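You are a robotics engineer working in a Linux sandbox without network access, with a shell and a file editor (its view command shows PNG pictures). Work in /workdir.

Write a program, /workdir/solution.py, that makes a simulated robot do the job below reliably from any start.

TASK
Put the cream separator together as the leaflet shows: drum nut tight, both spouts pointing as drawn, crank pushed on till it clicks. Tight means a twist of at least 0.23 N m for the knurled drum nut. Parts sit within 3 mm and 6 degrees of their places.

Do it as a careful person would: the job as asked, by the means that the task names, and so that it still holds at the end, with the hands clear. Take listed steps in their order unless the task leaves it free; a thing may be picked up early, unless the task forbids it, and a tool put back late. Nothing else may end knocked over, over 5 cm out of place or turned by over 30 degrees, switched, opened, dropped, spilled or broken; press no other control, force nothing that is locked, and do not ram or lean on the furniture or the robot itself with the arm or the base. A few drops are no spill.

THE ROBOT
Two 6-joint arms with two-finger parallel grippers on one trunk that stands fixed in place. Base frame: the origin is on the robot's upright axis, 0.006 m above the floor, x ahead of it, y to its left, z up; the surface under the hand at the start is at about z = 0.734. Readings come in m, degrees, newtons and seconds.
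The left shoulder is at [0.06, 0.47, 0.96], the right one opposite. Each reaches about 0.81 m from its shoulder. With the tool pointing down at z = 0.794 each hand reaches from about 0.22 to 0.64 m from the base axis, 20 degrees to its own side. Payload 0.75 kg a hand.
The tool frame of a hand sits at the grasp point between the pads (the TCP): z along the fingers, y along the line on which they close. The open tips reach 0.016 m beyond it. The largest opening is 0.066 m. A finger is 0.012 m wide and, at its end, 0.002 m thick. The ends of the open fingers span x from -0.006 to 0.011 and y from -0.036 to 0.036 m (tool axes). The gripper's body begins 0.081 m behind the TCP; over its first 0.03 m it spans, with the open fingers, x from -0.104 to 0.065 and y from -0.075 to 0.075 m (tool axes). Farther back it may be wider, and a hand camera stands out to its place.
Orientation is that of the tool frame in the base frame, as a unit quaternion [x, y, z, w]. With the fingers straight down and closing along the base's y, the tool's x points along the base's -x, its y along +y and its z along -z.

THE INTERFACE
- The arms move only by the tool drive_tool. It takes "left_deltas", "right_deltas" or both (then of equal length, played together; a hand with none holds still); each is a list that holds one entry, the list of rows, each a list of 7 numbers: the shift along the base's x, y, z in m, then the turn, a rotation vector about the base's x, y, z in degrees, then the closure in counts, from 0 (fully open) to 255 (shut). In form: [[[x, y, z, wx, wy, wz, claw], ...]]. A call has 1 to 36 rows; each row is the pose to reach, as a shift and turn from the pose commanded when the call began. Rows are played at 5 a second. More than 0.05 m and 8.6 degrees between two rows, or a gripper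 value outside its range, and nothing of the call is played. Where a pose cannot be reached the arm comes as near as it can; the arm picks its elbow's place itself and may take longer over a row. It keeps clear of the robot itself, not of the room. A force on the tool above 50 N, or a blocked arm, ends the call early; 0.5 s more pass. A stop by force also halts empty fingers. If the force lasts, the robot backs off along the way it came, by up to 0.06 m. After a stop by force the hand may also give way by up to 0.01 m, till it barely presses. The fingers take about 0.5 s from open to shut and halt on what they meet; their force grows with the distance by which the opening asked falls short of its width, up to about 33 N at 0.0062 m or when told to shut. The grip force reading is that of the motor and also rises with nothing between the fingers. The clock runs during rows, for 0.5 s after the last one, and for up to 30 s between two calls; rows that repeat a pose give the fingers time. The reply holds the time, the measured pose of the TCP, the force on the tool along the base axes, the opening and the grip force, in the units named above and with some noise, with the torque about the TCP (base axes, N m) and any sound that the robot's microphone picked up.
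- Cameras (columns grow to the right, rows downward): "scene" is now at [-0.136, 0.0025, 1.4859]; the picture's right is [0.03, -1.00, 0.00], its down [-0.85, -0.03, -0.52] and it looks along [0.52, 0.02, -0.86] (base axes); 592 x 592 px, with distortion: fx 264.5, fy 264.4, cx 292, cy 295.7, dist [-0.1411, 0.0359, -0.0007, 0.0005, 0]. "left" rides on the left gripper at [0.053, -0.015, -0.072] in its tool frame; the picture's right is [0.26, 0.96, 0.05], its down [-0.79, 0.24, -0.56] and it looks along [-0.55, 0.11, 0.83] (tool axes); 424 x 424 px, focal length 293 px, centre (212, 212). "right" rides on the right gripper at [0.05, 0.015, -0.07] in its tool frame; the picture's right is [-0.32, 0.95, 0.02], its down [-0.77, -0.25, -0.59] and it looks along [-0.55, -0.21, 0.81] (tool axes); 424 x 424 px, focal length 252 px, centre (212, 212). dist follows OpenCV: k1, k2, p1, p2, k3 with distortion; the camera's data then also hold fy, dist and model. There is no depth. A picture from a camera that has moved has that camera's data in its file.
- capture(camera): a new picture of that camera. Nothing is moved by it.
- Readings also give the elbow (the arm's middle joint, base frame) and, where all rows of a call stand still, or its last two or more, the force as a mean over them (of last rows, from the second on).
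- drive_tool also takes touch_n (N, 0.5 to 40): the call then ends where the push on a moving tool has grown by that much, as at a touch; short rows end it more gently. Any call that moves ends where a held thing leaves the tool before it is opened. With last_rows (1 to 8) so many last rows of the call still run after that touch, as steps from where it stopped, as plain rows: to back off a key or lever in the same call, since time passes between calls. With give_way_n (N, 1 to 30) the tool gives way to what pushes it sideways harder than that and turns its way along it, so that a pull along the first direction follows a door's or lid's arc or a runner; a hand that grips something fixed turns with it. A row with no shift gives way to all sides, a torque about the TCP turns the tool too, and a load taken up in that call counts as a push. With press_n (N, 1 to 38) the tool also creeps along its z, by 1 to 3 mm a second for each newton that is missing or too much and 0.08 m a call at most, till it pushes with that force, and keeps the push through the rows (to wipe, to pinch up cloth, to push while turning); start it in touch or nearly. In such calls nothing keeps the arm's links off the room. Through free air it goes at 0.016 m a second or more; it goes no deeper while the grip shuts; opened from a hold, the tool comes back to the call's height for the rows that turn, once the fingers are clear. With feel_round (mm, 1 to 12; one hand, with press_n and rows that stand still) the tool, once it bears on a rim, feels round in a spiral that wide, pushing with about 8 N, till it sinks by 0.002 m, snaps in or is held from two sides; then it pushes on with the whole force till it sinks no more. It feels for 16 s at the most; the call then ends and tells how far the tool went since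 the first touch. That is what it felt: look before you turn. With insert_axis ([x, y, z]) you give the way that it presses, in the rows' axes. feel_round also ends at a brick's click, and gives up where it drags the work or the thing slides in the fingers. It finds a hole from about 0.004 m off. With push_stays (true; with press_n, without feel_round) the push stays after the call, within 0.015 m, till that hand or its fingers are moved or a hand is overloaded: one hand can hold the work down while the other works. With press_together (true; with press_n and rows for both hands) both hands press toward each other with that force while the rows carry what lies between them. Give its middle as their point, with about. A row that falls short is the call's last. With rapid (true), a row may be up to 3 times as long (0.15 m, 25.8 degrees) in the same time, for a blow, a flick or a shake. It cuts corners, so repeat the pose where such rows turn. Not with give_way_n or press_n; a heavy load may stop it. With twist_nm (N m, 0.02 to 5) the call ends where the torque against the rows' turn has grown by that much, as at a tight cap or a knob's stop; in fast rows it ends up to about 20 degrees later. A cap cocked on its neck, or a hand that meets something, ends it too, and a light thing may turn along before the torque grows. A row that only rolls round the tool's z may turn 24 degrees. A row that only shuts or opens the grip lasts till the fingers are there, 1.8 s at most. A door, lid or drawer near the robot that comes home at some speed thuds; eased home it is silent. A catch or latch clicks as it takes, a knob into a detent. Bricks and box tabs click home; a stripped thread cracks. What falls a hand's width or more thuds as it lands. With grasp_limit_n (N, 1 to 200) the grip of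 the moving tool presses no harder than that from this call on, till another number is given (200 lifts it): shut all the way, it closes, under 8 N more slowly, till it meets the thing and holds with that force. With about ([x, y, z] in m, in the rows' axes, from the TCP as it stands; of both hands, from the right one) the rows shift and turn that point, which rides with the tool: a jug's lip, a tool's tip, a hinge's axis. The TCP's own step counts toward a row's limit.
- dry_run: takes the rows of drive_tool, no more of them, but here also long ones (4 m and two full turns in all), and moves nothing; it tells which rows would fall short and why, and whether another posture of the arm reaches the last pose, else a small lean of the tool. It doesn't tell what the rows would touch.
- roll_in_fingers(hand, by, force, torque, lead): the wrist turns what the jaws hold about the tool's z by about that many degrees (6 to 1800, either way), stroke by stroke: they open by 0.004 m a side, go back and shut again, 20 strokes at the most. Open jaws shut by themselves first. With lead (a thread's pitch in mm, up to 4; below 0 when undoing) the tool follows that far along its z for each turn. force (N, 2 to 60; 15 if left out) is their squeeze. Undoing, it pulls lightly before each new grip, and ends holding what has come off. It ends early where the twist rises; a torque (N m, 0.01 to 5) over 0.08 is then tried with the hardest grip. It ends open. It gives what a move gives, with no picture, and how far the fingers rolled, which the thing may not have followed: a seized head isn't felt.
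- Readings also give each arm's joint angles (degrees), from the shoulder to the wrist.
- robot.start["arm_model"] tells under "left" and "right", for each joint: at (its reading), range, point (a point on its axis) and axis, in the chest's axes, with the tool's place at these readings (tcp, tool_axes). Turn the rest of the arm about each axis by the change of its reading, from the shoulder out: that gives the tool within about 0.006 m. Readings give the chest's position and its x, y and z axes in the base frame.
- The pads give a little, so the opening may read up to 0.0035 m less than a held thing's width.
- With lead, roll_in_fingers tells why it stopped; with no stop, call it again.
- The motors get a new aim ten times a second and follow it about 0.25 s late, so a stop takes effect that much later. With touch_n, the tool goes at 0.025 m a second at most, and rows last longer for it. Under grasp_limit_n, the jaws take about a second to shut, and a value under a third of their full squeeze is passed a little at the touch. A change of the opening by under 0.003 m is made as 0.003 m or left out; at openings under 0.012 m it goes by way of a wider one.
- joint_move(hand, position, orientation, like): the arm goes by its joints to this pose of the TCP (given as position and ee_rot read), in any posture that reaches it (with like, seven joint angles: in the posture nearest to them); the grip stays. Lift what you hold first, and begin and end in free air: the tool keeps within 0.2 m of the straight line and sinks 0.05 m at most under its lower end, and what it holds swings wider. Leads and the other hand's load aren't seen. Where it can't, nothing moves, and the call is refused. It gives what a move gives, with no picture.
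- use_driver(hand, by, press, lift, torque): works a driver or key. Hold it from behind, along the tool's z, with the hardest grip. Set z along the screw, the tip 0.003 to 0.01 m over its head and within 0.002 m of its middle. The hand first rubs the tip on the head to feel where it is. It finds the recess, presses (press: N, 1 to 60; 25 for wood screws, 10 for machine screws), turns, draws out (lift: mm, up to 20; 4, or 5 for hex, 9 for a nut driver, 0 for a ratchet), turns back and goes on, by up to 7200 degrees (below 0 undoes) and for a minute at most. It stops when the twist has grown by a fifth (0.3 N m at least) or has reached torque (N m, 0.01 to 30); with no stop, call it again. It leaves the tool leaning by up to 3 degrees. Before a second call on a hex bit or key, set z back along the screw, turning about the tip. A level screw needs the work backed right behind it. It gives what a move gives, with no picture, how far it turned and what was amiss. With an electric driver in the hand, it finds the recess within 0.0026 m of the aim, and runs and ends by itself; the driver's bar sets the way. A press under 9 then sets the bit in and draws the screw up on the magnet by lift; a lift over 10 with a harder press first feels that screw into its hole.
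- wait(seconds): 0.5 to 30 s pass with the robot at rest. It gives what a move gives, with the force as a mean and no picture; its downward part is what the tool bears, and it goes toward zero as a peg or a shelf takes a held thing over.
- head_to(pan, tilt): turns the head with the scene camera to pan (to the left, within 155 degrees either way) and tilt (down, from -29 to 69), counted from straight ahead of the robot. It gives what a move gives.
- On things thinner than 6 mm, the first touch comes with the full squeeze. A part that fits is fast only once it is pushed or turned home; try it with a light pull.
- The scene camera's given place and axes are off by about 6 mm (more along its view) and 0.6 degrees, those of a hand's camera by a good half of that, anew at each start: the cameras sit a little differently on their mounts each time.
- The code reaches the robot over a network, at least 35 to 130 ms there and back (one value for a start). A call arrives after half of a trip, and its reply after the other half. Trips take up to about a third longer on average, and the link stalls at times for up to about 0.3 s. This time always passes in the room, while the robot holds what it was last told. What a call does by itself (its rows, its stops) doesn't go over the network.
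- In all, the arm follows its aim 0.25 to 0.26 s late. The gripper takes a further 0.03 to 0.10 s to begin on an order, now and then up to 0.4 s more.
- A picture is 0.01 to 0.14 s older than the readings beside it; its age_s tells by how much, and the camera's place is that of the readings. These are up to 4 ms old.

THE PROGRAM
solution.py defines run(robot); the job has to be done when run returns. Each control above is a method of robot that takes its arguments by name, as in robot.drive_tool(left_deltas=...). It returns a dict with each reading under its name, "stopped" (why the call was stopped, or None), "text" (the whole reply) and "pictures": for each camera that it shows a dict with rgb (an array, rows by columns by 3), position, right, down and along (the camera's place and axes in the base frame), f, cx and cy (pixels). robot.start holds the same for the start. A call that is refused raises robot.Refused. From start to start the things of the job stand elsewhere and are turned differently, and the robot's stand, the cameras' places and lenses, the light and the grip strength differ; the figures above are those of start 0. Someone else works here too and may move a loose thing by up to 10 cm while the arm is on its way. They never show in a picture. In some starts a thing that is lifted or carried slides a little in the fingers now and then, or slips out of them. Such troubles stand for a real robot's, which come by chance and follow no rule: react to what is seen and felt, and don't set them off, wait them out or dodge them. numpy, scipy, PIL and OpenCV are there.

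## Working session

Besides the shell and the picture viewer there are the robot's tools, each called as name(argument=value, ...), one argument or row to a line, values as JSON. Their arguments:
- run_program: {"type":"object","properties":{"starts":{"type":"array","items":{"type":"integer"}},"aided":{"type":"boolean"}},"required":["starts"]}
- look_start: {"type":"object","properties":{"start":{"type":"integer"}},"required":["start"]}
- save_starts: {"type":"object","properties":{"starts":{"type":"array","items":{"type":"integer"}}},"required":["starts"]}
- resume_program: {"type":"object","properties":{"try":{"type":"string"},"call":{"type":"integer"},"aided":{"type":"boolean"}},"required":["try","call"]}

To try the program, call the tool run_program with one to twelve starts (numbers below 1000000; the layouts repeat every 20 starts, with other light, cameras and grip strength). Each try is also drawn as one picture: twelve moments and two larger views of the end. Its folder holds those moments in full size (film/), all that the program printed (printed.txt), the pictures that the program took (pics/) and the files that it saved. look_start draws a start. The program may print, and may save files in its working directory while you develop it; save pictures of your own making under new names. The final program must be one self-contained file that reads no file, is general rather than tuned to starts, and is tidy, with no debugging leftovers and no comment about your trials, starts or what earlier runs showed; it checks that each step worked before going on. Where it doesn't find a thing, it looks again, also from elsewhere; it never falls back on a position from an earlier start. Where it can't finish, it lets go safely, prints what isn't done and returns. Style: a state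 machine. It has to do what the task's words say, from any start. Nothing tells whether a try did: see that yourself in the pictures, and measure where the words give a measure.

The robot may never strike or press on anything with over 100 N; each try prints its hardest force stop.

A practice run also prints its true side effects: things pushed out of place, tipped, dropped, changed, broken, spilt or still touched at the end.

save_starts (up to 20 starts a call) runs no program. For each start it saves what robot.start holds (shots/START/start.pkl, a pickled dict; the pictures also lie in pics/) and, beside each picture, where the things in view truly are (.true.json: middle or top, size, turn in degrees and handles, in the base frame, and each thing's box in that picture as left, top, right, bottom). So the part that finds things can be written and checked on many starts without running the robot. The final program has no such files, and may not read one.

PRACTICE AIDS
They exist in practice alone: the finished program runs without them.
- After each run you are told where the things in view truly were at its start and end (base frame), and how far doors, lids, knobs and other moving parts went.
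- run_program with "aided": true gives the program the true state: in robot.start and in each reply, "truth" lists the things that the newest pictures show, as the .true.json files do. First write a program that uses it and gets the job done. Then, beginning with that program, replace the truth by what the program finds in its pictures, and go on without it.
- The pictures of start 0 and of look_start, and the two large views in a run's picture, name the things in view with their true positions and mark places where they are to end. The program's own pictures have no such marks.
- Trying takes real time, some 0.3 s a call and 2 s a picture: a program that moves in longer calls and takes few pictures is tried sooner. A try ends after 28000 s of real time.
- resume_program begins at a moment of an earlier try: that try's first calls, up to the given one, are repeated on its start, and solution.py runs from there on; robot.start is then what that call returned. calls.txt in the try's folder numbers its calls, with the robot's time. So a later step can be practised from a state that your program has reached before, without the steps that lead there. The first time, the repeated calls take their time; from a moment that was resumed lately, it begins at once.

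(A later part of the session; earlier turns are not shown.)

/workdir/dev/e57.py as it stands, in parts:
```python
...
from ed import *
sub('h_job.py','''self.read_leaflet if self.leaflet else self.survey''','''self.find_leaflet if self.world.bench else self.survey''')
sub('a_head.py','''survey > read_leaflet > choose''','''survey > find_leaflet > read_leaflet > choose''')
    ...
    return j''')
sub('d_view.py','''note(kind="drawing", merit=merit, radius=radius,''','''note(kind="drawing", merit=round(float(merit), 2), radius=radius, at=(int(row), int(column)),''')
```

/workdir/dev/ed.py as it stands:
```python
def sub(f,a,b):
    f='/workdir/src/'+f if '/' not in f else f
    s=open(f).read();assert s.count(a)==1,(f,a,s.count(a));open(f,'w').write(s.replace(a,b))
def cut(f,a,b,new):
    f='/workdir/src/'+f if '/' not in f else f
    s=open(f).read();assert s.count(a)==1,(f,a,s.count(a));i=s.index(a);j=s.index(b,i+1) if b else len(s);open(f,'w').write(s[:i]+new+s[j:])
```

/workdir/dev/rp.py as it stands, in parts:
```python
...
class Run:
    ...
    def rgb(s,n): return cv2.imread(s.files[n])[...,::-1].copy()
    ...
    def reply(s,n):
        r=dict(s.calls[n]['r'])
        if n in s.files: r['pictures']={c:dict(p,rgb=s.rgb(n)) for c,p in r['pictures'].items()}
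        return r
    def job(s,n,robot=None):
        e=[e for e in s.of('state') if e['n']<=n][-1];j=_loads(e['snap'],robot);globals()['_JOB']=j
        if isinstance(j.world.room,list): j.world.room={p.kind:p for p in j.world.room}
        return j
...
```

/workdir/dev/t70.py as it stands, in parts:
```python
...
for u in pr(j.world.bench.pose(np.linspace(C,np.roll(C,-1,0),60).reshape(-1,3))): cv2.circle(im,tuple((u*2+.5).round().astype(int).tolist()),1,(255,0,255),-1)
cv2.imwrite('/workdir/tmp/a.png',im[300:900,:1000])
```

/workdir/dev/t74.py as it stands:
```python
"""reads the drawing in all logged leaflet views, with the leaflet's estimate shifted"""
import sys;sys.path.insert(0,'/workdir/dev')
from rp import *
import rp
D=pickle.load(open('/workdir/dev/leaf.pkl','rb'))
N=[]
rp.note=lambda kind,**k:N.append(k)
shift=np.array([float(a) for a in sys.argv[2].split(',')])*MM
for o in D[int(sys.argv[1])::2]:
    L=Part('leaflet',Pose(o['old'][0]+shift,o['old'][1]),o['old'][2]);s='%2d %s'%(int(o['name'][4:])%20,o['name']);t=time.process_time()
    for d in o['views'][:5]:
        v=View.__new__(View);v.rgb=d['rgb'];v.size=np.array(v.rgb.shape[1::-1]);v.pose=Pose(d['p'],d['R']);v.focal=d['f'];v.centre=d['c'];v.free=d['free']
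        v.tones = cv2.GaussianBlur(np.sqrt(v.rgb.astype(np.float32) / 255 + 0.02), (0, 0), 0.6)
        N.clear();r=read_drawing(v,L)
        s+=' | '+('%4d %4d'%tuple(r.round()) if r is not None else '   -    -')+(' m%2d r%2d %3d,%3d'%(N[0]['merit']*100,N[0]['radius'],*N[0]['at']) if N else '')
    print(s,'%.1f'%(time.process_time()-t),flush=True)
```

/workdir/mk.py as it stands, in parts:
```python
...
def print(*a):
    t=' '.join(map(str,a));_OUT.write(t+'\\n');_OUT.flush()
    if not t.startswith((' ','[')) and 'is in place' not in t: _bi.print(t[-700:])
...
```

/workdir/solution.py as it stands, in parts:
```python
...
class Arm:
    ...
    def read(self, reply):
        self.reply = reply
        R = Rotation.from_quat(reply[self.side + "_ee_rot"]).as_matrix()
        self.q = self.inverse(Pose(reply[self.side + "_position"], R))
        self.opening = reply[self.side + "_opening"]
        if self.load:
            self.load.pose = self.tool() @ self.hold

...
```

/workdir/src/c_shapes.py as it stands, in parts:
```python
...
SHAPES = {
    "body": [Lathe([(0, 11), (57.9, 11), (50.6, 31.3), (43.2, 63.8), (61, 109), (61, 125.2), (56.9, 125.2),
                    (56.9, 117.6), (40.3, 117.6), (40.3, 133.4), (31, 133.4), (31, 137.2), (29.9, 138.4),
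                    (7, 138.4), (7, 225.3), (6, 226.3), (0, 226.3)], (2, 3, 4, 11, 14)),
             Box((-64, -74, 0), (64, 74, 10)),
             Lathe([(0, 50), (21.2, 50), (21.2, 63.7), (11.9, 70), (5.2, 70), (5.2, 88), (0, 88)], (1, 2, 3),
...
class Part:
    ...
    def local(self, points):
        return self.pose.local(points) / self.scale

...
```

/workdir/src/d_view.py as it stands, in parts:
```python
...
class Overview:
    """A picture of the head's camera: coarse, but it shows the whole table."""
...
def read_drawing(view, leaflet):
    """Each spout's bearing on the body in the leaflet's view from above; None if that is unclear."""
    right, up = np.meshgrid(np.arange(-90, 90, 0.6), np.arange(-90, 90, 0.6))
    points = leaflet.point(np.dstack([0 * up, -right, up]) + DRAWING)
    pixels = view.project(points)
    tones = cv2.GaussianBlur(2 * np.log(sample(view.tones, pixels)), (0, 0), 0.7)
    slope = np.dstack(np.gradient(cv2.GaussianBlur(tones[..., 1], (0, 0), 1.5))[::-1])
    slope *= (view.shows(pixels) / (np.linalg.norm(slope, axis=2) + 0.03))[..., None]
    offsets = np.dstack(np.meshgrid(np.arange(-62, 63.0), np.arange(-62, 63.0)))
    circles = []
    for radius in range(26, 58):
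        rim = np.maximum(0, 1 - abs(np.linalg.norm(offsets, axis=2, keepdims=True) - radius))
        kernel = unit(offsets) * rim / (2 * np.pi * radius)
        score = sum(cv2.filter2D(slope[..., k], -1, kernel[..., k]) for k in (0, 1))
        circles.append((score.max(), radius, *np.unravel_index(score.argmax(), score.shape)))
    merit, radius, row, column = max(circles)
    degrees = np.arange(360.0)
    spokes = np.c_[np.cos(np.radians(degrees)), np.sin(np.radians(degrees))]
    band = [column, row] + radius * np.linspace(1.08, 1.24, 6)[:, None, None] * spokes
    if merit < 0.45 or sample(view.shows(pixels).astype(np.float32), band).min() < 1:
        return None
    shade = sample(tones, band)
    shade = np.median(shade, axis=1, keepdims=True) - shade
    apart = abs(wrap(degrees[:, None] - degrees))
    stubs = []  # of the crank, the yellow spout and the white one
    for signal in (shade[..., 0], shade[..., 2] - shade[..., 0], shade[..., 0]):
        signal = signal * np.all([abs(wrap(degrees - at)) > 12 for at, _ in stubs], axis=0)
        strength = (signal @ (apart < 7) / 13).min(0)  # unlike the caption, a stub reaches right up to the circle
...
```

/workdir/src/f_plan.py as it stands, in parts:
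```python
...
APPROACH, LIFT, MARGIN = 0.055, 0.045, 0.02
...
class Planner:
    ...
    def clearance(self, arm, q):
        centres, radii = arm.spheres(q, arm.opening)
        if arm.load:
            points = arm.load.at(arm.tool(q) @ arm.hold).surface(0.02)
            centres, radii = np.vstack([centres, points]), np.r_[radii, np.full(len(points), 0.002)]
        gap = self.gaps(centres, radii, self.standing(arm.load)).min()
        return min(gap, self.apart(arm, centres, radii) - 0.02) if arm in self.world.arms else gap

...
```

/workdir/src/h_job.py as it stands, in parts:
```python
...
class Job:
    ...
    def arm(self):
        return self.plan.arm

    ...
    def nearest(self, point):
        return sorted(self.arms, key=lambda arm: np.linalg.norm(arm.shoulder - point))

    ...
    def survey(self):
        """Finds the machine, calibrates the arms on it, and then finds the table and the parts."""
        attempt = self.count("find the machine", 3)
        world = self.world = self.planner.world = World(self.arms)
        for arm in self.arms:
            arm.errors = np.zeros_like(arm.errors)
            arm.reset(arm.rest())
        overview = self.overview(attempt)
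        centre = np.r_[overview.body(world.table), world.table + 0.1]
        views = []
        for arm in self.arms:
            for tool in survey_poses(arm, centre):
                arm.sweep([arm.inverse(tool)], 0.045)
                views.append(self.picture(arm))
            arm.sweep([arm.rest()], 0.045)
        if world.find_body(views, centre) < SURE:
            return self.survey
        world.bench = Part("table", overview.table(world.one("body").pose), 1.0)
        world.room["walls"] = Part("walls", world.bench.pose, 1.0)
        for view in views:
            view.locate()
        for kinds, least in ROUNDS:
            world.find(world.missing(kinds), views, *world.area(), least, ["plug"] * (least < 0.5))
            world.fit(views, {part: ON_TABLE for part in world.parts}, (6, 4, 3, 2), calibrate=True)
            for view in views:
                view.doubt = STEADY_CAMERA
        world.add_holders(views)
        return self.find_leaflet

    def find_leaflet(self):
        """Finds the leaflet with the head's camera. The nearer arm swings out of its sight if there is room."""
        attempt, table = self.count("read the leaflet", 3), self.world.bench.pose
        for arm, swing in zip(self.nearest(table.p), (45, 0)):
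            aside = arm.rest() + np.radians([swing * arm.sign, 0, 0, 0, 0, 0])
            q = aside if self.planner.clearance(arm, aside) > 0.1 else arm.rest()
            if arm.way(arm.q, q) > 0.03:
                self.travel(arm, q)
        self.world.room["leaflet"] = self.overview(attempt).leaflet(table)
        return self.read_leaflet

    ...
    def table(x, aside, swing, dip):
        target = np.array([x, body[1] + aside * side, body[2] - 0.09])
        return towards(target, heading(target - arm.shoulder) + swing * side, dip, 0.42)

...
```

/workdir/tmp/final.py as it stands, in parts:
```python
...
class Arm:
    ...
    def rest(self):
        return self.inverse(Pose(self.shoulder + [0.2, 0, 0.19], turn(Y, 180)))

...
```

```bash
cd /workdir && cat > dev/e58.py <<'E'
import sys;sys.path.insert(0,'/workdir/dev')
from ed import *
sub('d_view.py','''np.meshgrid(np.arange(-90, 90, 0.6), np.arange(-90, 90, 0.6))''','''np.meshgrid(*[np.arange(-150, 150, 0.6)] * 2)''')
sub('d_view.py','''np.meshgrid(np.arange(-62, 63.0), np.arange(-62, 63.0))''','''np.meshgrid(*[np.arange(-77, 78.0)] * 2)''')
sub('d_view.py','''range(26, 58)''','''range(30, 76)''')
sub('d_view.py','''merit < 0.45 or sample''','''merit < 0.57 or sample''')
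E
python dev/e58.py; (python dev/t74.py 0 0,0,0 > tmp/l0.txt &  python dev/t74.py 1 0,0,0 > tmp/l1.txt; wait); cat tmp/l0.txt tmp/l1.txt | sort -n > tmp/new.txt; grep -E '^ 6|^19' tmp/new.txt; grep -c -e '-    -' tmp/base.txt tmp/new.txt; for sh in 80,0,0 -50,30,0; do python dev/t74.py 0 $sh > tmp/s_$sh.txt & done; wait; for f in tmp/new.txt tmp/s_*.txt; do echo $f; tr '|' '\n' < $f | grep -v : | awk '{print $1,$2}' | sort | uniq -c | tr '\n' ';' | tr -s ' '; echo; done
```

```text
 6 037:206 |   90 -180 m77 r47 259,243 |   89  179 m80 r49 264,259 1.5
 6 047:226 |   90  180 m84 r58 247,260 |   89  179 m85 r61 262,302 |   89  179 m84 r61 226,208 |   89  180 m87 r61 256,222 |   89  180 m80 r58 230,287 3.7
 6 056:306 |   90  180 m84 r68 141,235 |    -    - |   90 -180 m69 r75 103,124 |    -    - |   90  179 m78 r68 134,341 3.7
19 028:119 |    -    - |   89 -180 m75 r41 288,244 |   89  179 m70 r42 297,229 2.2
19 029:219 |   90  179 m84 r46 262,249 |   90  180 m85 r47 265,244 1.5
19 045:239 |   89  179 m84 r46 266,250 |   89  179 m87 r46 269,246 1.4
tmp/base.txt:12
tmp/new.txt:11
tmp/new.txt
 12 - -; 6 88 179; 2 88 180; 1 89 -180; 1 89 178; 37 89 179; 13 89 180; 4 90 -179; 12 90 -180; 20 90 179; 32 90 180; 2 91 -180; 1 91 179; 5 91 180;
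tmp/s_-50,30,0.txt
 8 - -; 1 88 178; 3 88 179; 1 88 180; 2 89 -180; 23 89 179; 9 89 180; 1 90 -179; 7 90 -180; 5 90 179; 13 90 180; 4 91 -180; 2 91 180;
tmp/s_80,0,0.txt
 15 - -; 1 88 -180; 2 88 180; 19 89 179; 9 89 180; 5 90 -180; 7 90 179; 20 90 180; 1 91 179;
```

```bash
cd /workdir && for s in 300 301 302 303 305 308 309 317 318; do echo "== $s: $(grep -E '^\[[0-9]+\] [A-Z_]+ 0 ring' runs/056_start$s/out.txt | awk '{print $2}' | tr '\n' ' ')"; grep -E "ring is in place" runs/056_start$s/out.txt; grep -E '^\[[0-9]+\] (SEARCH|RECOVER|RETRY|TURN_SPOUT|SET_ASIDE)' runs/056_start$s/out.txt | awk '{printf "%s %s %s %s; ", $1,$2,$3,$4}'; echo; tail -1 runs/056_start$s/out.txt; done
```

```text
== 300: SURVEY READ_LEAFLET CHOOSE APPROACH GRASP LIFT CARRY ALIGN LOWER RELEASE VERIFY 
The ring is in place, within 0.3 mm and 0.5 degrees.
[490] RECOVER 12 nut; [808] TURN_SPOUT 18 plug; [829] TURN_SPOUT 18 plug; 
wall 2239 cpu 141 calls 944
== 301: SURVEY READ_LEAFLET CHOOSE APPROACH GRASP LIFT CARRY ALIGN LOWER RELEASE VERIFY 
The ring is in place, within 1.2 mm and 0.2 degrees.
[677] RECOVER 14 cream; [681] SEARCH 14 cream; 
wall 2186 cpu 125 calls 946
== 302: SURVEY READ_LEAFLET CHOOSE APPROACH GRASP LIFT CARRY ALIGN LOWER RELEASE VERIFY CHOOSE APPROACH GRASP LIFT CARRY ALIGN LOWER RELEASE VERIFY 
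The ring is in place, within 0.7 mm and 0.6 degrees.
[749] RETRY 13 milk; 
wall 2351 cpu 119 calls 993
== 303: SURVEY READ_LEAFLET CHOOSE APPROACH GRASP LIFT CARRY ALIGN LOWER RELEASE VERIFY CHOOSE APPROACH GRASP LIFT CARRY ALIGN LOWER RELEASE VERIFY 
The ring is in place, within 0.9 mm and 0.4 degrees.
[546] RECOVER 12 nut; 
wall 2211 cpu 121 calls 976
== 305: SURVEY READ_LEAFLET CHOOSE APPROACH GRASP LIFT CARRY ALIGN LOWER RELEASE VERIFY CHOOSE APPROACH GRASP LIFT CARRY ALIGN LOWER RELEASE VERIFY 
The ring is in place, within 1.1 mm and 0.4 degrees.
[134] SEARCH 1 carrier; 
wall 2413 cpu 130 calls 948
== 308: SURVEY READ_LEAFLET CHOOSE APPROACH GRASP LIFT CARRY ALIGN LOWER RELEASE VERIFY CHOOSE APPROACH GRASP LIFT CARRY ALIGN LOWER RELEASE VERIFY 
The ring is in place, within 1.0 mm and 0.4 degrees.

wall 2337 cpu 138 calls 955
== 309: SURVEY READ_LEAFLET CHOOSE APPROACH GRASP LIFT CARRY ALIGN LOWER RELEASE VERIFY 
The ring is in place, within 3.0 mm and 2.8 degrees.
[102] SEARCH 1 carrier; 
wall 2348 cpu 119 calls 956
== 317: SURVEY READ_LEAFLET CHOOSE APPROACH GRASP LIFT CARRY ALIGN LOWER RELEASE VERIFY 
The ring is in place, within 0.3 mm and 0.8 degrees.
[507] RECOVER 12 nut; [855] TURN_SPOUT 18 plug; [877] TURN_SPOUT 18 plug; 
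wall 2412 cpu 117 calls 983
== 318: SURVEY READ_LEAFLET CHOOSE APPROACH GRASP LIFT CARRY ALIGN LOWER RELEASE VERIFY CHOOSE APPROACH GRASP LIFT CARRY ALIGN LOWER RELEASE VERIFY 
The ring is in place, within 0.9 mm and 0.6 degrees.
[511] RETRY 11 cover; [689] RECOVER 12 nut; [879] TURN_SPOUT 18 plug; [902] TURN_SPOUT 18 plug; 
wall 2397 cpu 130 calls 1025
```

```bash
cd /workdir && ./fin.py old/final57.py | tail -5; ./mk.py -u 'state=="approach"' && tail -5 solution.py
```

```text
unused in module {'SPARE', 'DOUBT', 'WEIGHTS', 'LIMITS', 'AXES', 'GIVE'}
2311 lines, longest 120
def print(*a):
    t=' '.join(map(str,a));_OUT.write(t+'\n');_OUT.flush()
    if not t.startswith((' ','[')) and 'is in place' not in t: _bi.print(t[-700:])

_UNTIL = lambda job, state: state=="approach"
```

run_program(
  starts=[306,226,214,317],
)

```text
start 306: the program ran to its end; ended at 160 s after 64 calls; force stops 0; side effects: none; picture: runs/057_start306/film.png
truly, at the start (base frame, m): rubber sealing ring middle [0.391, -0.095, 0.761], turned -82.0 degrees; disc carrier middle [0.333, 0.331, 0.779], turned -20.0 degrees; cone disc middle [0.242, 0.669, 0.779], turned 132.0 degrees; cone disc middle [0.241, 0.584, 0.779], turned -117.0 degrees; cone disc middle [0.24, 0.498, 0.779], turned -80.0 degrees; cone disc middle [0.239, 0.412, 0.779], turned 119.0 degrees; cone disc middle [0.328, 0.668, 0.779], turned 124.0 degrees; cone disc middle [0.327, 0.583, 0.779], turned -40.0 degrees; cone disc middle [0.326, 0.497, 0.779], turned 18.0 degrees; cone disc middle [0.325, 0.411, 0.779], turned -50.0 degrees; brass top disc middle [0.299, 0.826, 0.76], turned 175.0 degrees; drum cover middle [0.266, 0.236, 0.784], turned -174.0 degrees; white milk spout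 middle [0.622, 0.327, 0.78], turned -164.0 degrees; yellow cream spout middle [0.629, 0.056, 0.773], turned 68.0 degrees; float chamber middle [0.53, 0.515, 0.767], turned -82.0 degrees; red float middle [0.338, 0.176, 0.758], turned -11.0 degrees
truly, at the end (base frame, m): rubber sealing ring middle [0.391, -0.095, 0.761], turned -82.0 degrees; disc carrier middle [0.333, 0.331, 0.779], turned -20.0 degrees; cone disc middle [0.242, 0.669, 0.779], turned 132.0 degrees; cone disc middle [0.241, 0.584, 0.779], turned -117.0 degrees; cone disc middle [0.24, 0.498, 0.779], turned -80.0 degrees; cone disc middle [0.239, 0.412, 0.779], turned 119.0 degrees; cone disc middle [0.328, 0.668, 0.779], turned 124.0 degrees; cone disc middle [0.327, 0.583, 0.779], turned -40.0 degrees; cone disc middle [0.326, 0.497, 0.779], turned 18.0 degrees; cone disc middle [0.325, 0.411, 0.779], turned -50.0 degrees; brass top disc middle [0.299, 0.826, 0.76], turned 175.0 degrees; drum cover middle [0.266, 0.236, 0.784], turned -174.0 degrees; white milk spout middle [0.622, 0.327, 0.78], turned -164.0 degrees; yellow cream spout middle [0.629, 0.056, 0.773], turned 68.0 degrees; float chamber middle [0.53, 0.515, 0.767], turned -82.0 degrees; red float middle [0.338, 0.176, 0.758], turned -11.0 degrees
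wall 219 cpu 57 calls 64

start 226: the program ran to its end; ended at 159 s after 64 calls; force stops 0; side effects: none; picture: runs/057_start226/film.png
truly, at the start (base frame, m): rubber sealing ring middle [0.391, -0.095, 0.761], turned -82.0 degrees; disc carrier middle [0.333, 0.331, 0.779], turned -20.0 degrees; cone disc middle [0.242, 0.669, 0.779], turned 132.0 degrees; cone disc middle [0.241, 0.584, 0.779], turned -117.0 degrees; cone disc middle [0.24, 0.498, 0.779], turned -80.0 degrees; cone disc middle [0.239, 0.412, 0.779], turned 119.0 degrees; cone disc middle [0.328, 0.668, 0.779], turned 124.0 degrees; cone disc middle [0.327, 0.583, 0.779], turned -40.0 degrees; cone disc middle [0.326, 0.497, 0.779], turned 18.0 degrees; cone disc middle [0.325, 0.411, 0.779], turned -50.0 degrees; brass top disc middle [0.299, 0.826, 0.76], turned 175.0 degrees; drum cover middle [0.266, 0.236, 0.784], turned -174.0 degrees; white milk spout middle [0.622, 0.327, 0.78], turned -164.0 degrees; yellow cream spout middle [0.629, 0.056, 0.773], turned 68.0 degrees; float chamber middle [0.53, 0.515, 0.767], turned -82.0 degrees; red float middle [0.338, 0.176, 0.758], turned -11.0 degrees
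truly, at the end (base frame, m): rubber sealing ring middle [0.391, -0.095, 0.761], turned -82.0 degrees; disc carrier middle [0.333, 0.331, 0.779], turned -20.0 degrees; cone disc middle [0.242, 0.669, 0.779], turned 132.0 degrees; cone disc middle [0.241, 0.584, 0.779], turned -117.0 degrees; cone disc middle [0.24, 0.498, 0.779], turned -80.0 degrees; cone disc middle [0.239, 0.412, 0.779], turned 119.0 degrees; cone disc middle [0.328, 0.668, 0.779], turned 124.0 degrees; cone disc middle [0.327, 0.583, 0.779], turned -40.0 degrees; cone disc middle [0.326, 0.497, 0.779], turned 18.0 degrees; cone disc middle [0.325, 0.411, 0.779], turned -50.0 degrees; brass top disc middle [0.299, 0.826, 0.76], turned 175.0 degrees; drum cover middle [0.266, 0.236, 0.784], turned -174.0 degrees; white milk spout middle [0.622, 0.327, 0.78], turned -164.0 degrees; yellow cream spout middle [0.629, 0.056, 0.773], turned 68.0 degrees; float chamber middle [0.53, 0.515, 0.767], turned -82.0 degrees; red float middle [0.338, 0.176, 0.758], turned -11.0 degrees
wall 206 cpu 53 calls 64

start 214: the program ran to its end; ended at 158 s after 64 calls; force stops 0; side effects: none; picture: runs/057_start214/film.png
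truly, at the start (base frame, m): rubber sealing ring middle [0.324, -0.24, 0.75], turned 71.0 degrees; disc carrier middle [0.33, 0.164, 0.769], turned -115.0 degrees; cone disc middle [0.298, 0.664, 0.768], turned -64.0 degrees; cone disc middle [0.298, 0.578, 0.768], turned -60.0 degrees; cone disc middle [0.299, 0.493, 0.768], turned 24.0 degrees; cone disc middle [0.299, 0.407, 0.768], turned 27.0 degrees; cone disc middle [0.384, 0.664, 0.768], turned 149.0 degrees; cone disc middle [0.384, 0.579, 0.768], turned -62.0 degrees; cone disc middle [0.384, 0.493, 0.768], turned 90.0 degrees; cone disc middle [0.385, 0.408, 0.768], turned -84.0 degrees; brass top disc middle [0.652, 0.226, 0.751], turned -177.0 degrees; drum cover middle [0.372, 0.078, 0.774], turned -94.0 degrees; white milk spout middle [0.607, -0.083, 0.77], turned 53.0 degrees; yellow cream spout middle [0.694, 0.129, 0.763], turned 116.0 degrees; float chamber middle [0.576, 0.456, 0.757], turned -101.0 degrees; red float middle [0.496, 0.57, 0.748], turned -35.0 degrees
truly, at the end (base frame, m): rubber sealing ring middle [0.324, -0.24, 0.75], turned 71.0 degrees; disc carrier middle [0.33, 0.164, 0.769], turned -115.0 degrees; cone disc middle [0.298, 0.664, 0.768], turned -64.0 degrees; cone disc middle [0.298, 0.578, 0.768], turned -60.0 degrees; cone disc middle [0.299, 0.493, 0.768], turned 24.0 degrees; cone disc middle [0.299, 0.407, 0.768], turned 27.0 degrees; cone disc middle [0.384, 0.664, 0.768], turned 149.0 degrees; cone disc middle [0.384, 0.579, 0.768], turned -62.0 degrees; cone disc middle [0.384, 0.493, 0.768], turned 90.0 degrees; cone disc middle [0.385, 0.408, 0.768], turned -84.0 degrees; brass top disc middle [0.652, 0.226, 0.751], turned -177.0 degrees; drum cover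 middle [0.372, 0.078, 0.774], turned -94.0 degrees; white milk spout middle [0.607, -0.083, 0.77], turned 53.0 degrees; yellow cream spout middle [0.694, 0.129, 0.763], turned 116.0 degrees; float chamber middle [0.576, 0.456, 0.757], turned -101.0 degrees; red float middle [0.496, 0.57, 0.748], turned -35.0 degrees
wall 205 cpu 52 calls 64

start 317: the program ran to its end; ended at 161 s after 64 calls; force stops 0; side effects: none; picture: runs/057_start317/film.png
truly, at the start (base frame, m): rubber sealing ring middle [0.47, -0.257, 0.749], turned 48.0 degrees; disc carrier middle [0.353, 0.026, 0.769], turned -73.0 degrees; cone disc middle [0.416, 0.411, 0.768], turned -162.0 degrees; cone disc middle [0.401, 0.324, 0.768], turned 44.0 degrees; cone disc middle [0.386, 0.237, 0.768], turned 129.0 degrees; cone disc middle [0.37, 0.15, 0.768], turned -35.0 degrees; cone disc middle [0.503, 0.396, 0.768], turned 81.0 degrees; cone disc middle [0.488, 0.309, 0.768], turned -112.0 degrees; cone disc middle [0.473, 0.222, 0.768], turned -39.0 degrees; cone disc middle [0.457, 0.135, 0.768], turned -47.0 degrees; brass top disc middle [0.703, 0.473, 0.75], turned -57.0 degrees; drum cover middle [0.342, -0.158, 0.774], turned -118.0 degrees; white milk spout middle [0.691, -0.265, 0.77], turned 89.0 degrees; yellow cream spout middle [0.662, 0.114, 0.763], turned -113.0 degrees; float chamber middle [0.699, 0.311, 0.756], turned 101.0 degrees; red float middle [0.373, -0.077, 0.747], turned -61.0 degrees
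truly, at the end (base frame, m): rubber sealing ring middle [0.47, -0.257, 0.749], turned 48.0 degrees; disc carrier middle [0.353, 0.026, 0.769], turned -73.0 degrees; cone disc middle [0.416, 0.411, 0.768], turned -162.0 degrees; cone disc middle [0.401, 0.324, 0.768], turned 44.0 degrees; cone disc middle [0.386, 0.237, 0.768], turned 129.0 degrees; cone disc middle [0.37, 0.15, 0.768], turned -35.0 degrees; cone disc middle [0.503, 0.396, 0.768], turned 81.0 degrees; cone disc middle [0.488, 0.309, 0.768], turned -112.0 degrees; cone disc middle [0.473, 0.222, 0.768], turned -39.0 degrees; cone disc middle [0.457, 0.135, 0.768], turned -47.0 degrees; brass top disc middle [0.703, 0.473, 0.75], turned -57.0 degrees; drum cover middle [0.342, -0.158, 0.774], turned -118.0 degrees; white milk spout middle [0.691, -0.265, 0.77], turned 89.0 degrees; yellow cream spout middle [0.662, 0.114, 0.763], turned -113.0 degrees; float chamber middle [0.699, 0.311, 0.756], turned 101.0 degrees; red float middle [0.373, -0.077, 0.747], turned -61.0 degrees
wall 204 cpu 52 calls 64
```

```bash
cd /workdir && grep -E "rect|drawing|bearings|LEAFLET" runs/057_start*/out.txt | cut -c6-200; python - <<'E'
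import sys;sys.path.insert(0,'/workdir/dev')
from rp import *
ims=[]
for s in (306,226,214,317):
    R=Run('057:%d'%s);j=R.job(64);L=j.world.room['leaflet']
    n=[n for n in R.files if R.calls[n]['args']['camera']=='scene'];n=max(n)
    print(s,[(k,R.calls[k]['name']) for k in range(56,65)])
    for a in j.arms: print(a.side,[round(float(j.planner.clearance(a,a.rest()+np.radians([k*a.sign,0,0,0,0,0]))),3) for k in (0,20,45)])
    ov=Overview(R.reply(n)['pictures']['scene']);im=cv2.resize(R.rgb(n)[...,::-1],None,fx=2,fy=2,interpolation=cv2.INTER_CUBIC)
    def pr(points):
        c=ov.pose.local(points);flat=c[...,:2]/c[...,2:];sq=(flat**2).sum(-1,keepdims=True)
        return flat*(1+sq*(ov.distortion[0]+sq*ov.distortion[1]))*ov.focal+ov.centre
    (_, right, bottom), (_, left, top) = SHAPES["leaflet"][0].ends
    C=np.array([(0, right, bottom), (0, right, top), (0, left, top), (0, left, bottom)])
    for u in pr(L.pose(np.linspace(C,np.roll(C,-1,0),30).reshape(-1,3)*L.scale)): cv2.circle(im,tuple((u*2+.5).round().astype(int).tolist()),1,(0,0,255),-1)
    ims.append(im[330:730,:600])
cv2.imwrite('/workdir/tmp/a.png',np.vstack([np.hstack(ims[:2]),np.hstack(ims[2:])]))
E
grep -n "def distance" -A12 src/c_shapes.py | tail -16; grep -n "^MARGIN" src/*.py; grep -n '"robot"' -A3 src/c_shapes.py
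```

```text
057_start214/out.txt:   [58] rect {'at': [0.504, 0.18, 0.734], 'best': np.float64(0.49)}
057_start214/out.txt:[58] FIND_LEAFLET 0 ring  cpu 33
057_start214/out.txt:   [60] rect {'at': [0.687, 0.529, 0.734], 'best': np.float64(0.99)}
057_start214/out.txt:[60] READ_LEAFLET 0 ring  cpu 42
057_start214/out.txt:   [62] drawing {'merit': 0.75, 'radius': 44, 'at': (277, 247), 'stubs': [[0.1, 0.72], [269.99, 0.3], [178.47, 0.21]]}
057_start214/out.txt:   [64] drawing {'merit': 0.77, 'radius': 44, 'at': (277, 247), 'stubs': [[-0.45, 0.78], [269.04, 0.35], [179.52, 0.21]]}
057_start214/out.txt:   [64] bearings {'a': array([ 90. , 179.5]), 'b': array([ 88.4, 179.9])}
057_start226/out.txt:   [58] rect {'at': [0.51, 0.265, 0.744], 'best': np.float64(0.29)}
057_start226/out.txt:[58] FIND_LEAFLET 0 ring  cpu 35
057_start226/out.txt:   [60] rect {'at': [0.672, 0.717, 0.744], 'best': np.float64(0.81)}
057_start226/out.txt:[60] READ_LEAFLET 0 ring  cpu 44
057_start226/out.txt:   [62] drawing {'merit': 0.84, 'radius': 50, 'at': (217, 287), 'stubs': [[358.65, 0.89], [268.15, 0.4], [177.61, 0.26]]}
057_start226/out.txt:   [64] drawing {'merit': 0.84, 'radius': 55, 'at': (233, 339), 'stubs': [[359.24, 0.94], [268.47, 0.42], [178.16, 0.24]]}
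057_start226/out.txt:   [64] bearings {'a': array([ 88.9, 179.2]), 'b': array([ 89. , 179.5])}
057_start306/out.txt:   [58] rect {'at': [0.472, 0.253, 0.744], 'best': np.float64(0.19)}
057_start306/out.txt:[58] FIND_LEAFLET 0 ring  cpu 40
057_start306/out.txt:   [60] rect {'at': [0.642, 0.672, 0.744], 'best': np.float64(0.73)}
057_start306/out.txt:[60] READ_LEAFLET 0 ring  cpu 49
057_start306/out.txt:   [62] drawing {'merit': 0.81, 'radius': 46, 'at': (271, 223), 'stubs': [[-0.09, 0.81], [269.95, 0.36], [180.31, 0.23]]}
057_start306/out.txt:   [64] drawing {'merit': 0.84, 'radius': 46, 'at': (273, 228), 'stubs': [[0.28, 0.89], [269.94, 0.39], [180.13, 0.27]]}
057_start306/out.txt:   [64] bearings {'a': array([ 89.9, 179.7]), 'b': array([  90.4, -180. ])}
057_start317/out.txt:   [58] rect {'at': [0.557, -0.076, 0.731], 'best': np.float64(0.43)}
057_start317/out.txt:[58] FIND_LEAFLET 0 ring  cpu 33
057_start317/out.txt:   [60] rect {'at': [0.85, 0.319, 0.731], 'best': np.float64(0.99)}
057_start317/out.txt:[60] READ_LEAFLET 0 ring  cpu 42
057_start317/out.txt:   [62] drawing {'merit': 0.8, 'radius': 45, 'at': (262, 241), 'stubs': [[-0.29, 0.8], [269.34, 0.39], [179.43, 0.23]]}
057_start317/out.txt:   [64] drawing {'merit': 0.81, 'radius': 45, 'at': (265, 236), 'stubs': [[-0.08, 0.83], [269.1, 0.43], [179.78, 0.22]]}
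057_start317/out.txt:   [64] bearings {'a': array([ 89.9, 179.2]), 'b': array([ 89.7, 179.6])}
306 [(56, 'drive_tool'), (57, 'capture'), (58, 'drive_tool'), (59, 'head_to'), (60, 'capture'), (61, 'drive_tool'), (62, 'capture'), (63, 'drive_tool'), (64, 'capture')]
left [0.064, 0.064, 0.064]
right [0.064, 0.064, 0.064]
226 [(56, 'drive_tool'), (57, 'capture'), (58, 'drive_tool'), (59, 'head_to'), (60, 'capture'), (61, 'drive_tool'), (62, 'capture'), (63, 'drive_tool'), (64, 'capture')]
left [0.064, 0.064, 0.064]
right [0.064, 0.064, 0.064]
214 [(56, 'drive_tool'), (57, 'capture'), (58, 'drive_tool'), (59, 'head_to'), (60, 'capture'), (61, 'drive_tool'), (62, 'capture'), (63, 'drive_tool'), (64, 'capture')]
left [0.064, 0.064, 0.064]
right [0.064, 0.064, 0.064]
317 [(56, 'drive_tool'), (57, 'capture'), (58, 'drive_tool'), (59, 'head_to'), (60, 'capture'), (61, 'drive_tool'), (62, 'capture'), (63, 'drive_tool'), (64, 'capture')]
left [0.064, 0.029, -0.056]
right [0.064, 0.064, 0.064]
113-
114-def rod(radius, length, origin, axis, smooth=(1,)):
--
222:    def distance(self, points, beyond=0.08):
223-        """From each point to the surface; far ones are only told as being beyond."""
224-        p = self.local(points)
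225-        gap = np.full(len(p), beyond)
226-        for solid in self.solids:
227-            near = np.linalg.norm(p - solid.centre, axis=1) < solid.radius + beyond
228-            if near.any():
229-                gap[near] = np.minimum(gap[near], solid.distance(p[near]) * self.scale)
230-        return gap
231-
232-
233-def pipe(spout):
234-    """A spout's pipe alone."""
163:    "robot": [Box((-400, -700, 0), (175, 700, 833)), rod(60, 800, (-120, 0, 833), Z)]
164-             + [rod(75, 150, (60, y, 833), Z) for y in (-470, 470)],
165-}
166-REACH = {kind: max(np.linalg.norm(solid.centre) + solid.radius for solid in solids)
```

View /workdir/tmp/a.png

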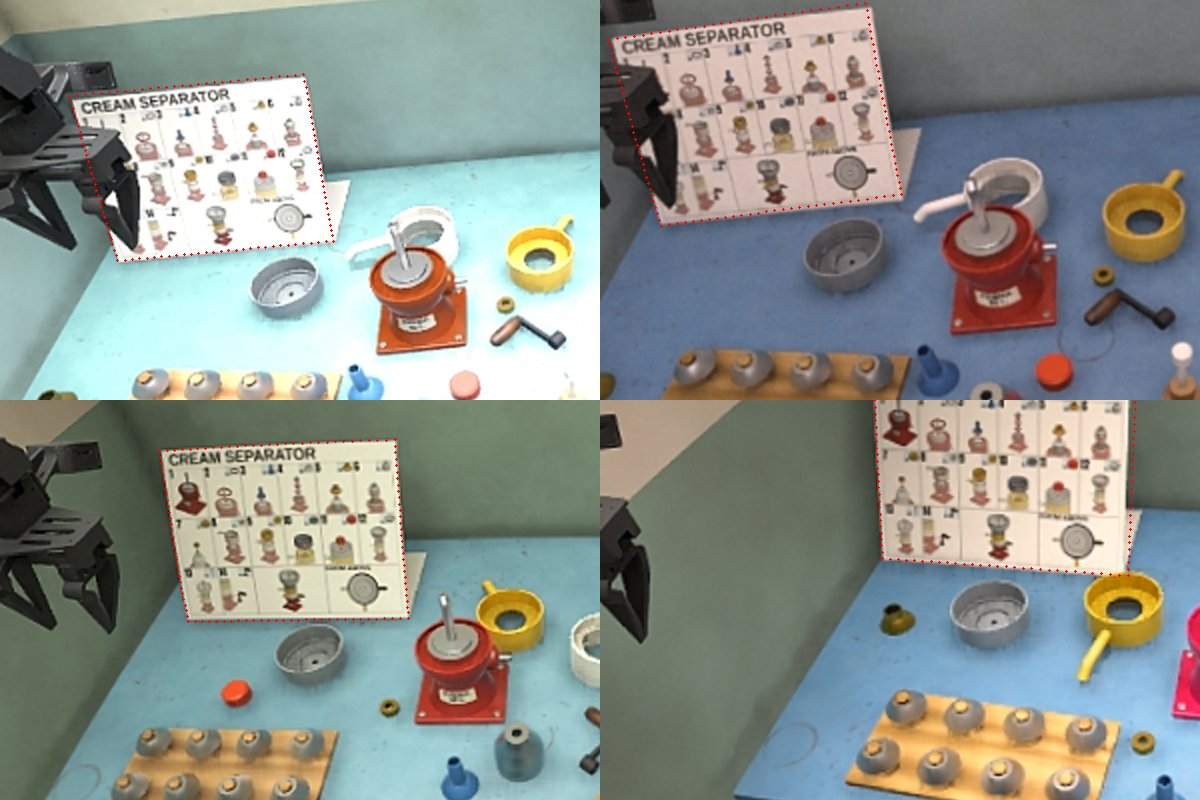

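```bash
cd /workdir && cat > dev/e59.py <<'E'
import sys;sys.path.insert(0,'/workdir/dev')
from ed import *
sub('h_job.py','''The nearer arm swings out of its sight if there is room."""''','''An arm that would hide the table's end swings aside."""''')
sub('h_job.py','''        for arm, swing in zip(self.nearest(table.p), (45, 0)):
            aside = arm.rest() + np.radians([swing * arm.sign, 0, 0, 0, 0, 0])
            q = aside if self.planner.clearance(arm, aside) > 0.1 else arm.rest()
''','''        for arm in self.arms:
            q, aside = arm.rest(), arm.rest() + np.radians([45 * arm.sign, 0, 0, 0, 0, 0])
            if arm.sign * table.p[1] > 0.13 and self.planner.clearance(arm, aside) > 3 * MARGIN:
                q = aside
''')
E
python dev/e59.py; ./fin.py old/final57.py | tail -5; ./mk.py -u 'state=="approach"'
```

```text
unused in module {'SPARE', 'LIMITS', 'DOUBT', 'WEIGHTS', 'AXES', 'GIVE'}
2312 lines, longest 120
```

run_program(
  starts=[306,207],
)

```text
start 306: the program ran to its end; ended at 164 s after 65 calls; force stops 0; side effects: none; picture: runs/058_start306/film.png
truly, at the start (base frame, m): rubber sealing ring middle [0.391, -0.095, 0.761], turned -82.0 degrees; disc carrier middle [0.333, 0.331, 0.779], turned -20.0 degrees; cone disc middle [0.242, 0.669, 0.779], turned 132.0 degrees; cone disc middle [0.241, 0.584, 0.779], turned -117.0 degrees; cone disc middle [0.24, 0.498, 0.779], turned -80.0 degrees; cone disc middle [0.239, 0.412, 0.779], turned 119.0 degrees; cone disc middle [0.328, 0.668, 0.779], turned 124.0 degrees; cone disc middle [0.327, 0.583, 0.779], turned -40.0 degrees; cone disc middle [0.326, 0.497, 0.779], turned 18.0 degrees; cone disc middle [0.325, 0.411, 0.779], turned -50.0 degrees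; brass top disc middle [0.299, 0.826, 0.76], turned 175.0 degrees; drum cover middle [0.266, 0.236, 0.784], turned -174.0 degrees; white milk spout middle [0.622, 0.327, 0.78], turned -164.0 degrees; yellow cream spout middle [0.629, 0.056, 0.773], turned 68.0 degrees; float chamber middle [0.53, 0.515, 0.767], turned -82.0 degrees; red float middle [0.338, 0.176, 0.758], turned -11.0 degrees
truly, at the end (base frame, m): rubber sealing ring middle [0.391, -0.095, 0.761], turned -82.0 degrees; disc carrier middle [0.333, 0.331, 0.779], turned -20.0 degrees; cone disc middle [0.242, 0.669, 0.779], turned 132.0 degrees; cone disc middle [0.241, 0.584, 0.779], turned -117.0 degrees; cone disc middle [0.24, 0.498, 0.779], turned -80.0 degrees; cone disc middle [0.239, 0.412, 0.779], turned 119.0 degrees; cone disc middle [0.328, 0.668, 0.779], turned 124.0 degrees; cone disc middle [0.327, 0.583, 0.779], turned -40.0 degrees; cone disc middle [0.326, 0.497, 0.779], turned 18.0 degrees; cone disc middle [0.325, 0.411, 0.779], turned -50.0 degrees; brass top disc middle [0.299, 0.826, 0.76], turned 175.0 degrees; drum cover middle [0.266, 0.236, 0.784], turned -174.0 degrees; white milk spout middle [0.622, 0.327, 0.78], turned -164.0 degrees; yellow cream spout middle [0.629, 0.056, 0.773], turned 68.0 degrees; float chamber middle [0.53, 0.515, 0.767], turned -82.0 degrees; red float middle [0.338, 0.176, 0.758], turned -11.0 degrees
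wall 175 cpu 56 calls 65

start 207: the program ran to its end; ended at 162 s after 65 calls; force stops 0; side effects: none; picture: runs/058_start207/film.png
truly, at the start (base frame, m): rubber sealing ring middle [0.427, -0.02, 0.749], turned 77.0 degrees; disc carrier middle [0.348, -0.065, 0.766], turned -156.0 degrees; cone disc middle [0.248, 0.447, 0.766], turned -160.0 degrees; cone disc middle [0.258, 0.364, 0.766], turned 60.0 degrees; cone disc middle [0.267, 0.281, 0.766], turned -170.0 degrees; cone disc middle [0.276, 0.198, 0.766], turned 107.0 degrees; cone disc middle [0.331, 0.456, 0.766], turned 45.0 degrees; cone disc middle [0.341, 0.373, 0.766], turned -44.0 degrees; cone disc middle [0.35, 0.29, 0.766], turned -136.0 degrees; cone disc middle [0.359, 0.207, 0.766], turned -63.0 degrees; brass top disc middle [0.45, 0.686, 0.749], turned -83.0 degrees; drum cover middle [0.362, 0.112, 0.772], turned -77.0 degrees; white milk spout middle [0.514, 0.32, 0.768], turned 111.0 degrees; yellow cream spout middle [0.649, -0.037, 0.761], turned 18.0 degrees; float chamber middle [0.562, 0.489, 0.754], turned -178.0 degrees; milk tank middle [0.651, -0.322, 0.778], turned -22.0 degrees
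truly, at the end (base frame, m): rubber sealing ring middle [0.427, -0.02, 0.749], turned 77.0 degrees; disc carrier middle [0.348, -0.065, 0.766], turned -156.0 degrees; cone disc middle [0.248, 0.447, 0.766], turned -160.0 degrees; cone disc middle [0.258, 0.364, 0.766], turned 60.0 degrees; cone disc middle [0.267, 0.281, 0.766], turned -170.0 degrees; cone disc middle [0.276, 0.198, 0.766], turned 107.0 degrees; cone disc middle [0.331, 0.456, 0.766], turned 45.0 degrees; cone disc middle [0.341, 0.373, 0.766], turned -44.0 degrees; cone disc middle [0.35, 0.29, 0.766], turned -136.0 degrees; cone disc middle [0.359, 0.207, 0.766], turned -63.0 degrees; brass top disc middle [0.45, 0.686, 0.749], turned -83.0 degrees; drum cover middle [0.362, 0.112, 0.772], turned -77.0 degrees; white milk spout middle [0.514, 0.32, 0.768], turned 111.0 degrees; yellow cream spout middle [0.649, -0.037, 0.761], turned 18.0 degrees; float chamber middle [0.562, 0.489, 0.754], turned -178.0 degrees; red float middle [0.56, 0.141, 0.746], turned 130.0 degrees
wall 168 cpu 51 calls 65
```

```bash
cd /workdir && grep -E "rect|drawing|bearings|LEAFLET" runs/058_start*/out.txt | cut -c6-130; cp -r src old/src58; ./fin.py | tail -2; cp solution.py old/final58.py; grep -nE "note\(|open\(|pickle|truth|start[0-9 ]|runs/" solution.py | head; python -c "import ast;ast.parse(open('/workdir/solution.py').read());print('ok')"
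df -h /workdir | tail -1; free -m | head -2
```

```text
058_start207/out.txt:   [58] rect {'at': [0.463, 0.147, 0.733], 'best': np.float64(0.39)}
058_start207/out.txt:[58] FIND_LEAFLET 0 ring  cpu 29
058_start207/out.txt:   [61] rect {'at': [0.629, 0.579, 0.733], 'best': np.float64(0.97)}
058_start207/out.txt:[61] READ_LEAFLET 0 ring  cpu 38
058_start207/out.txt:   [63] drawing {'merit': 0.86, 'radius': 44, 'at': (286, 244), 'stubs': [[358.61, 0.78], [268.49, 0.56]
058_start207/out.txt:   [65] drawing {'merit': 0.85, 'radius': 44, 'at': (284, 236), 'stubs': [[359.16, 0.84], [267.79, 0.57]
058_start207/out.txt:   [65] bearings {'a': array([ 88.9, 178.6]), 'b': array([ 88.9, 179.9])}
058_start306/out.txt:   [58] rect {'at': [0.468, 0.252, 0.744], 'best': np.float64(0.18)}
058_start306/out.txt:[58] FIND_LEAFLET 0 ring  cpu 40
058_start306/out.txt:   [61] rect {'at': [0.637, 0.671, 0.744], 'best': np.float64(0.91)}
058_start306/out.txt:[61] READ_LEAFLET 0 ring  cpu 48
058_start306/out.txt:   [63] drawing {'merit': 0.8, 'radius': 45, 'at': (275, 224), 'stubs': [[0.57, 0.82], [269.46, 0.34], [
058_start306/out.txt:   [65] drawing {'merit': 0.83, 'radius': 45, 'at': (276, 225), 'stubs': [[0.47, 0.89], [269.65, 0.39], 
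058_start306/out.txt:   [65] bearings {'a': array([ 89.2, 179.2]), 'b': array([ 88.9, 178.9])}
unused in module {'LIMITS', 'GIVE', 'SPARE', 'AXES', 'DOUBT', 'WEIGHTS'}
2312 lines, longest 120
ok
/dev/vda        252G  7.0G   75G   9% /
               total        used        free      shared  buff/cache   available
Mem:            3984         406        3290          13         547        3577
```

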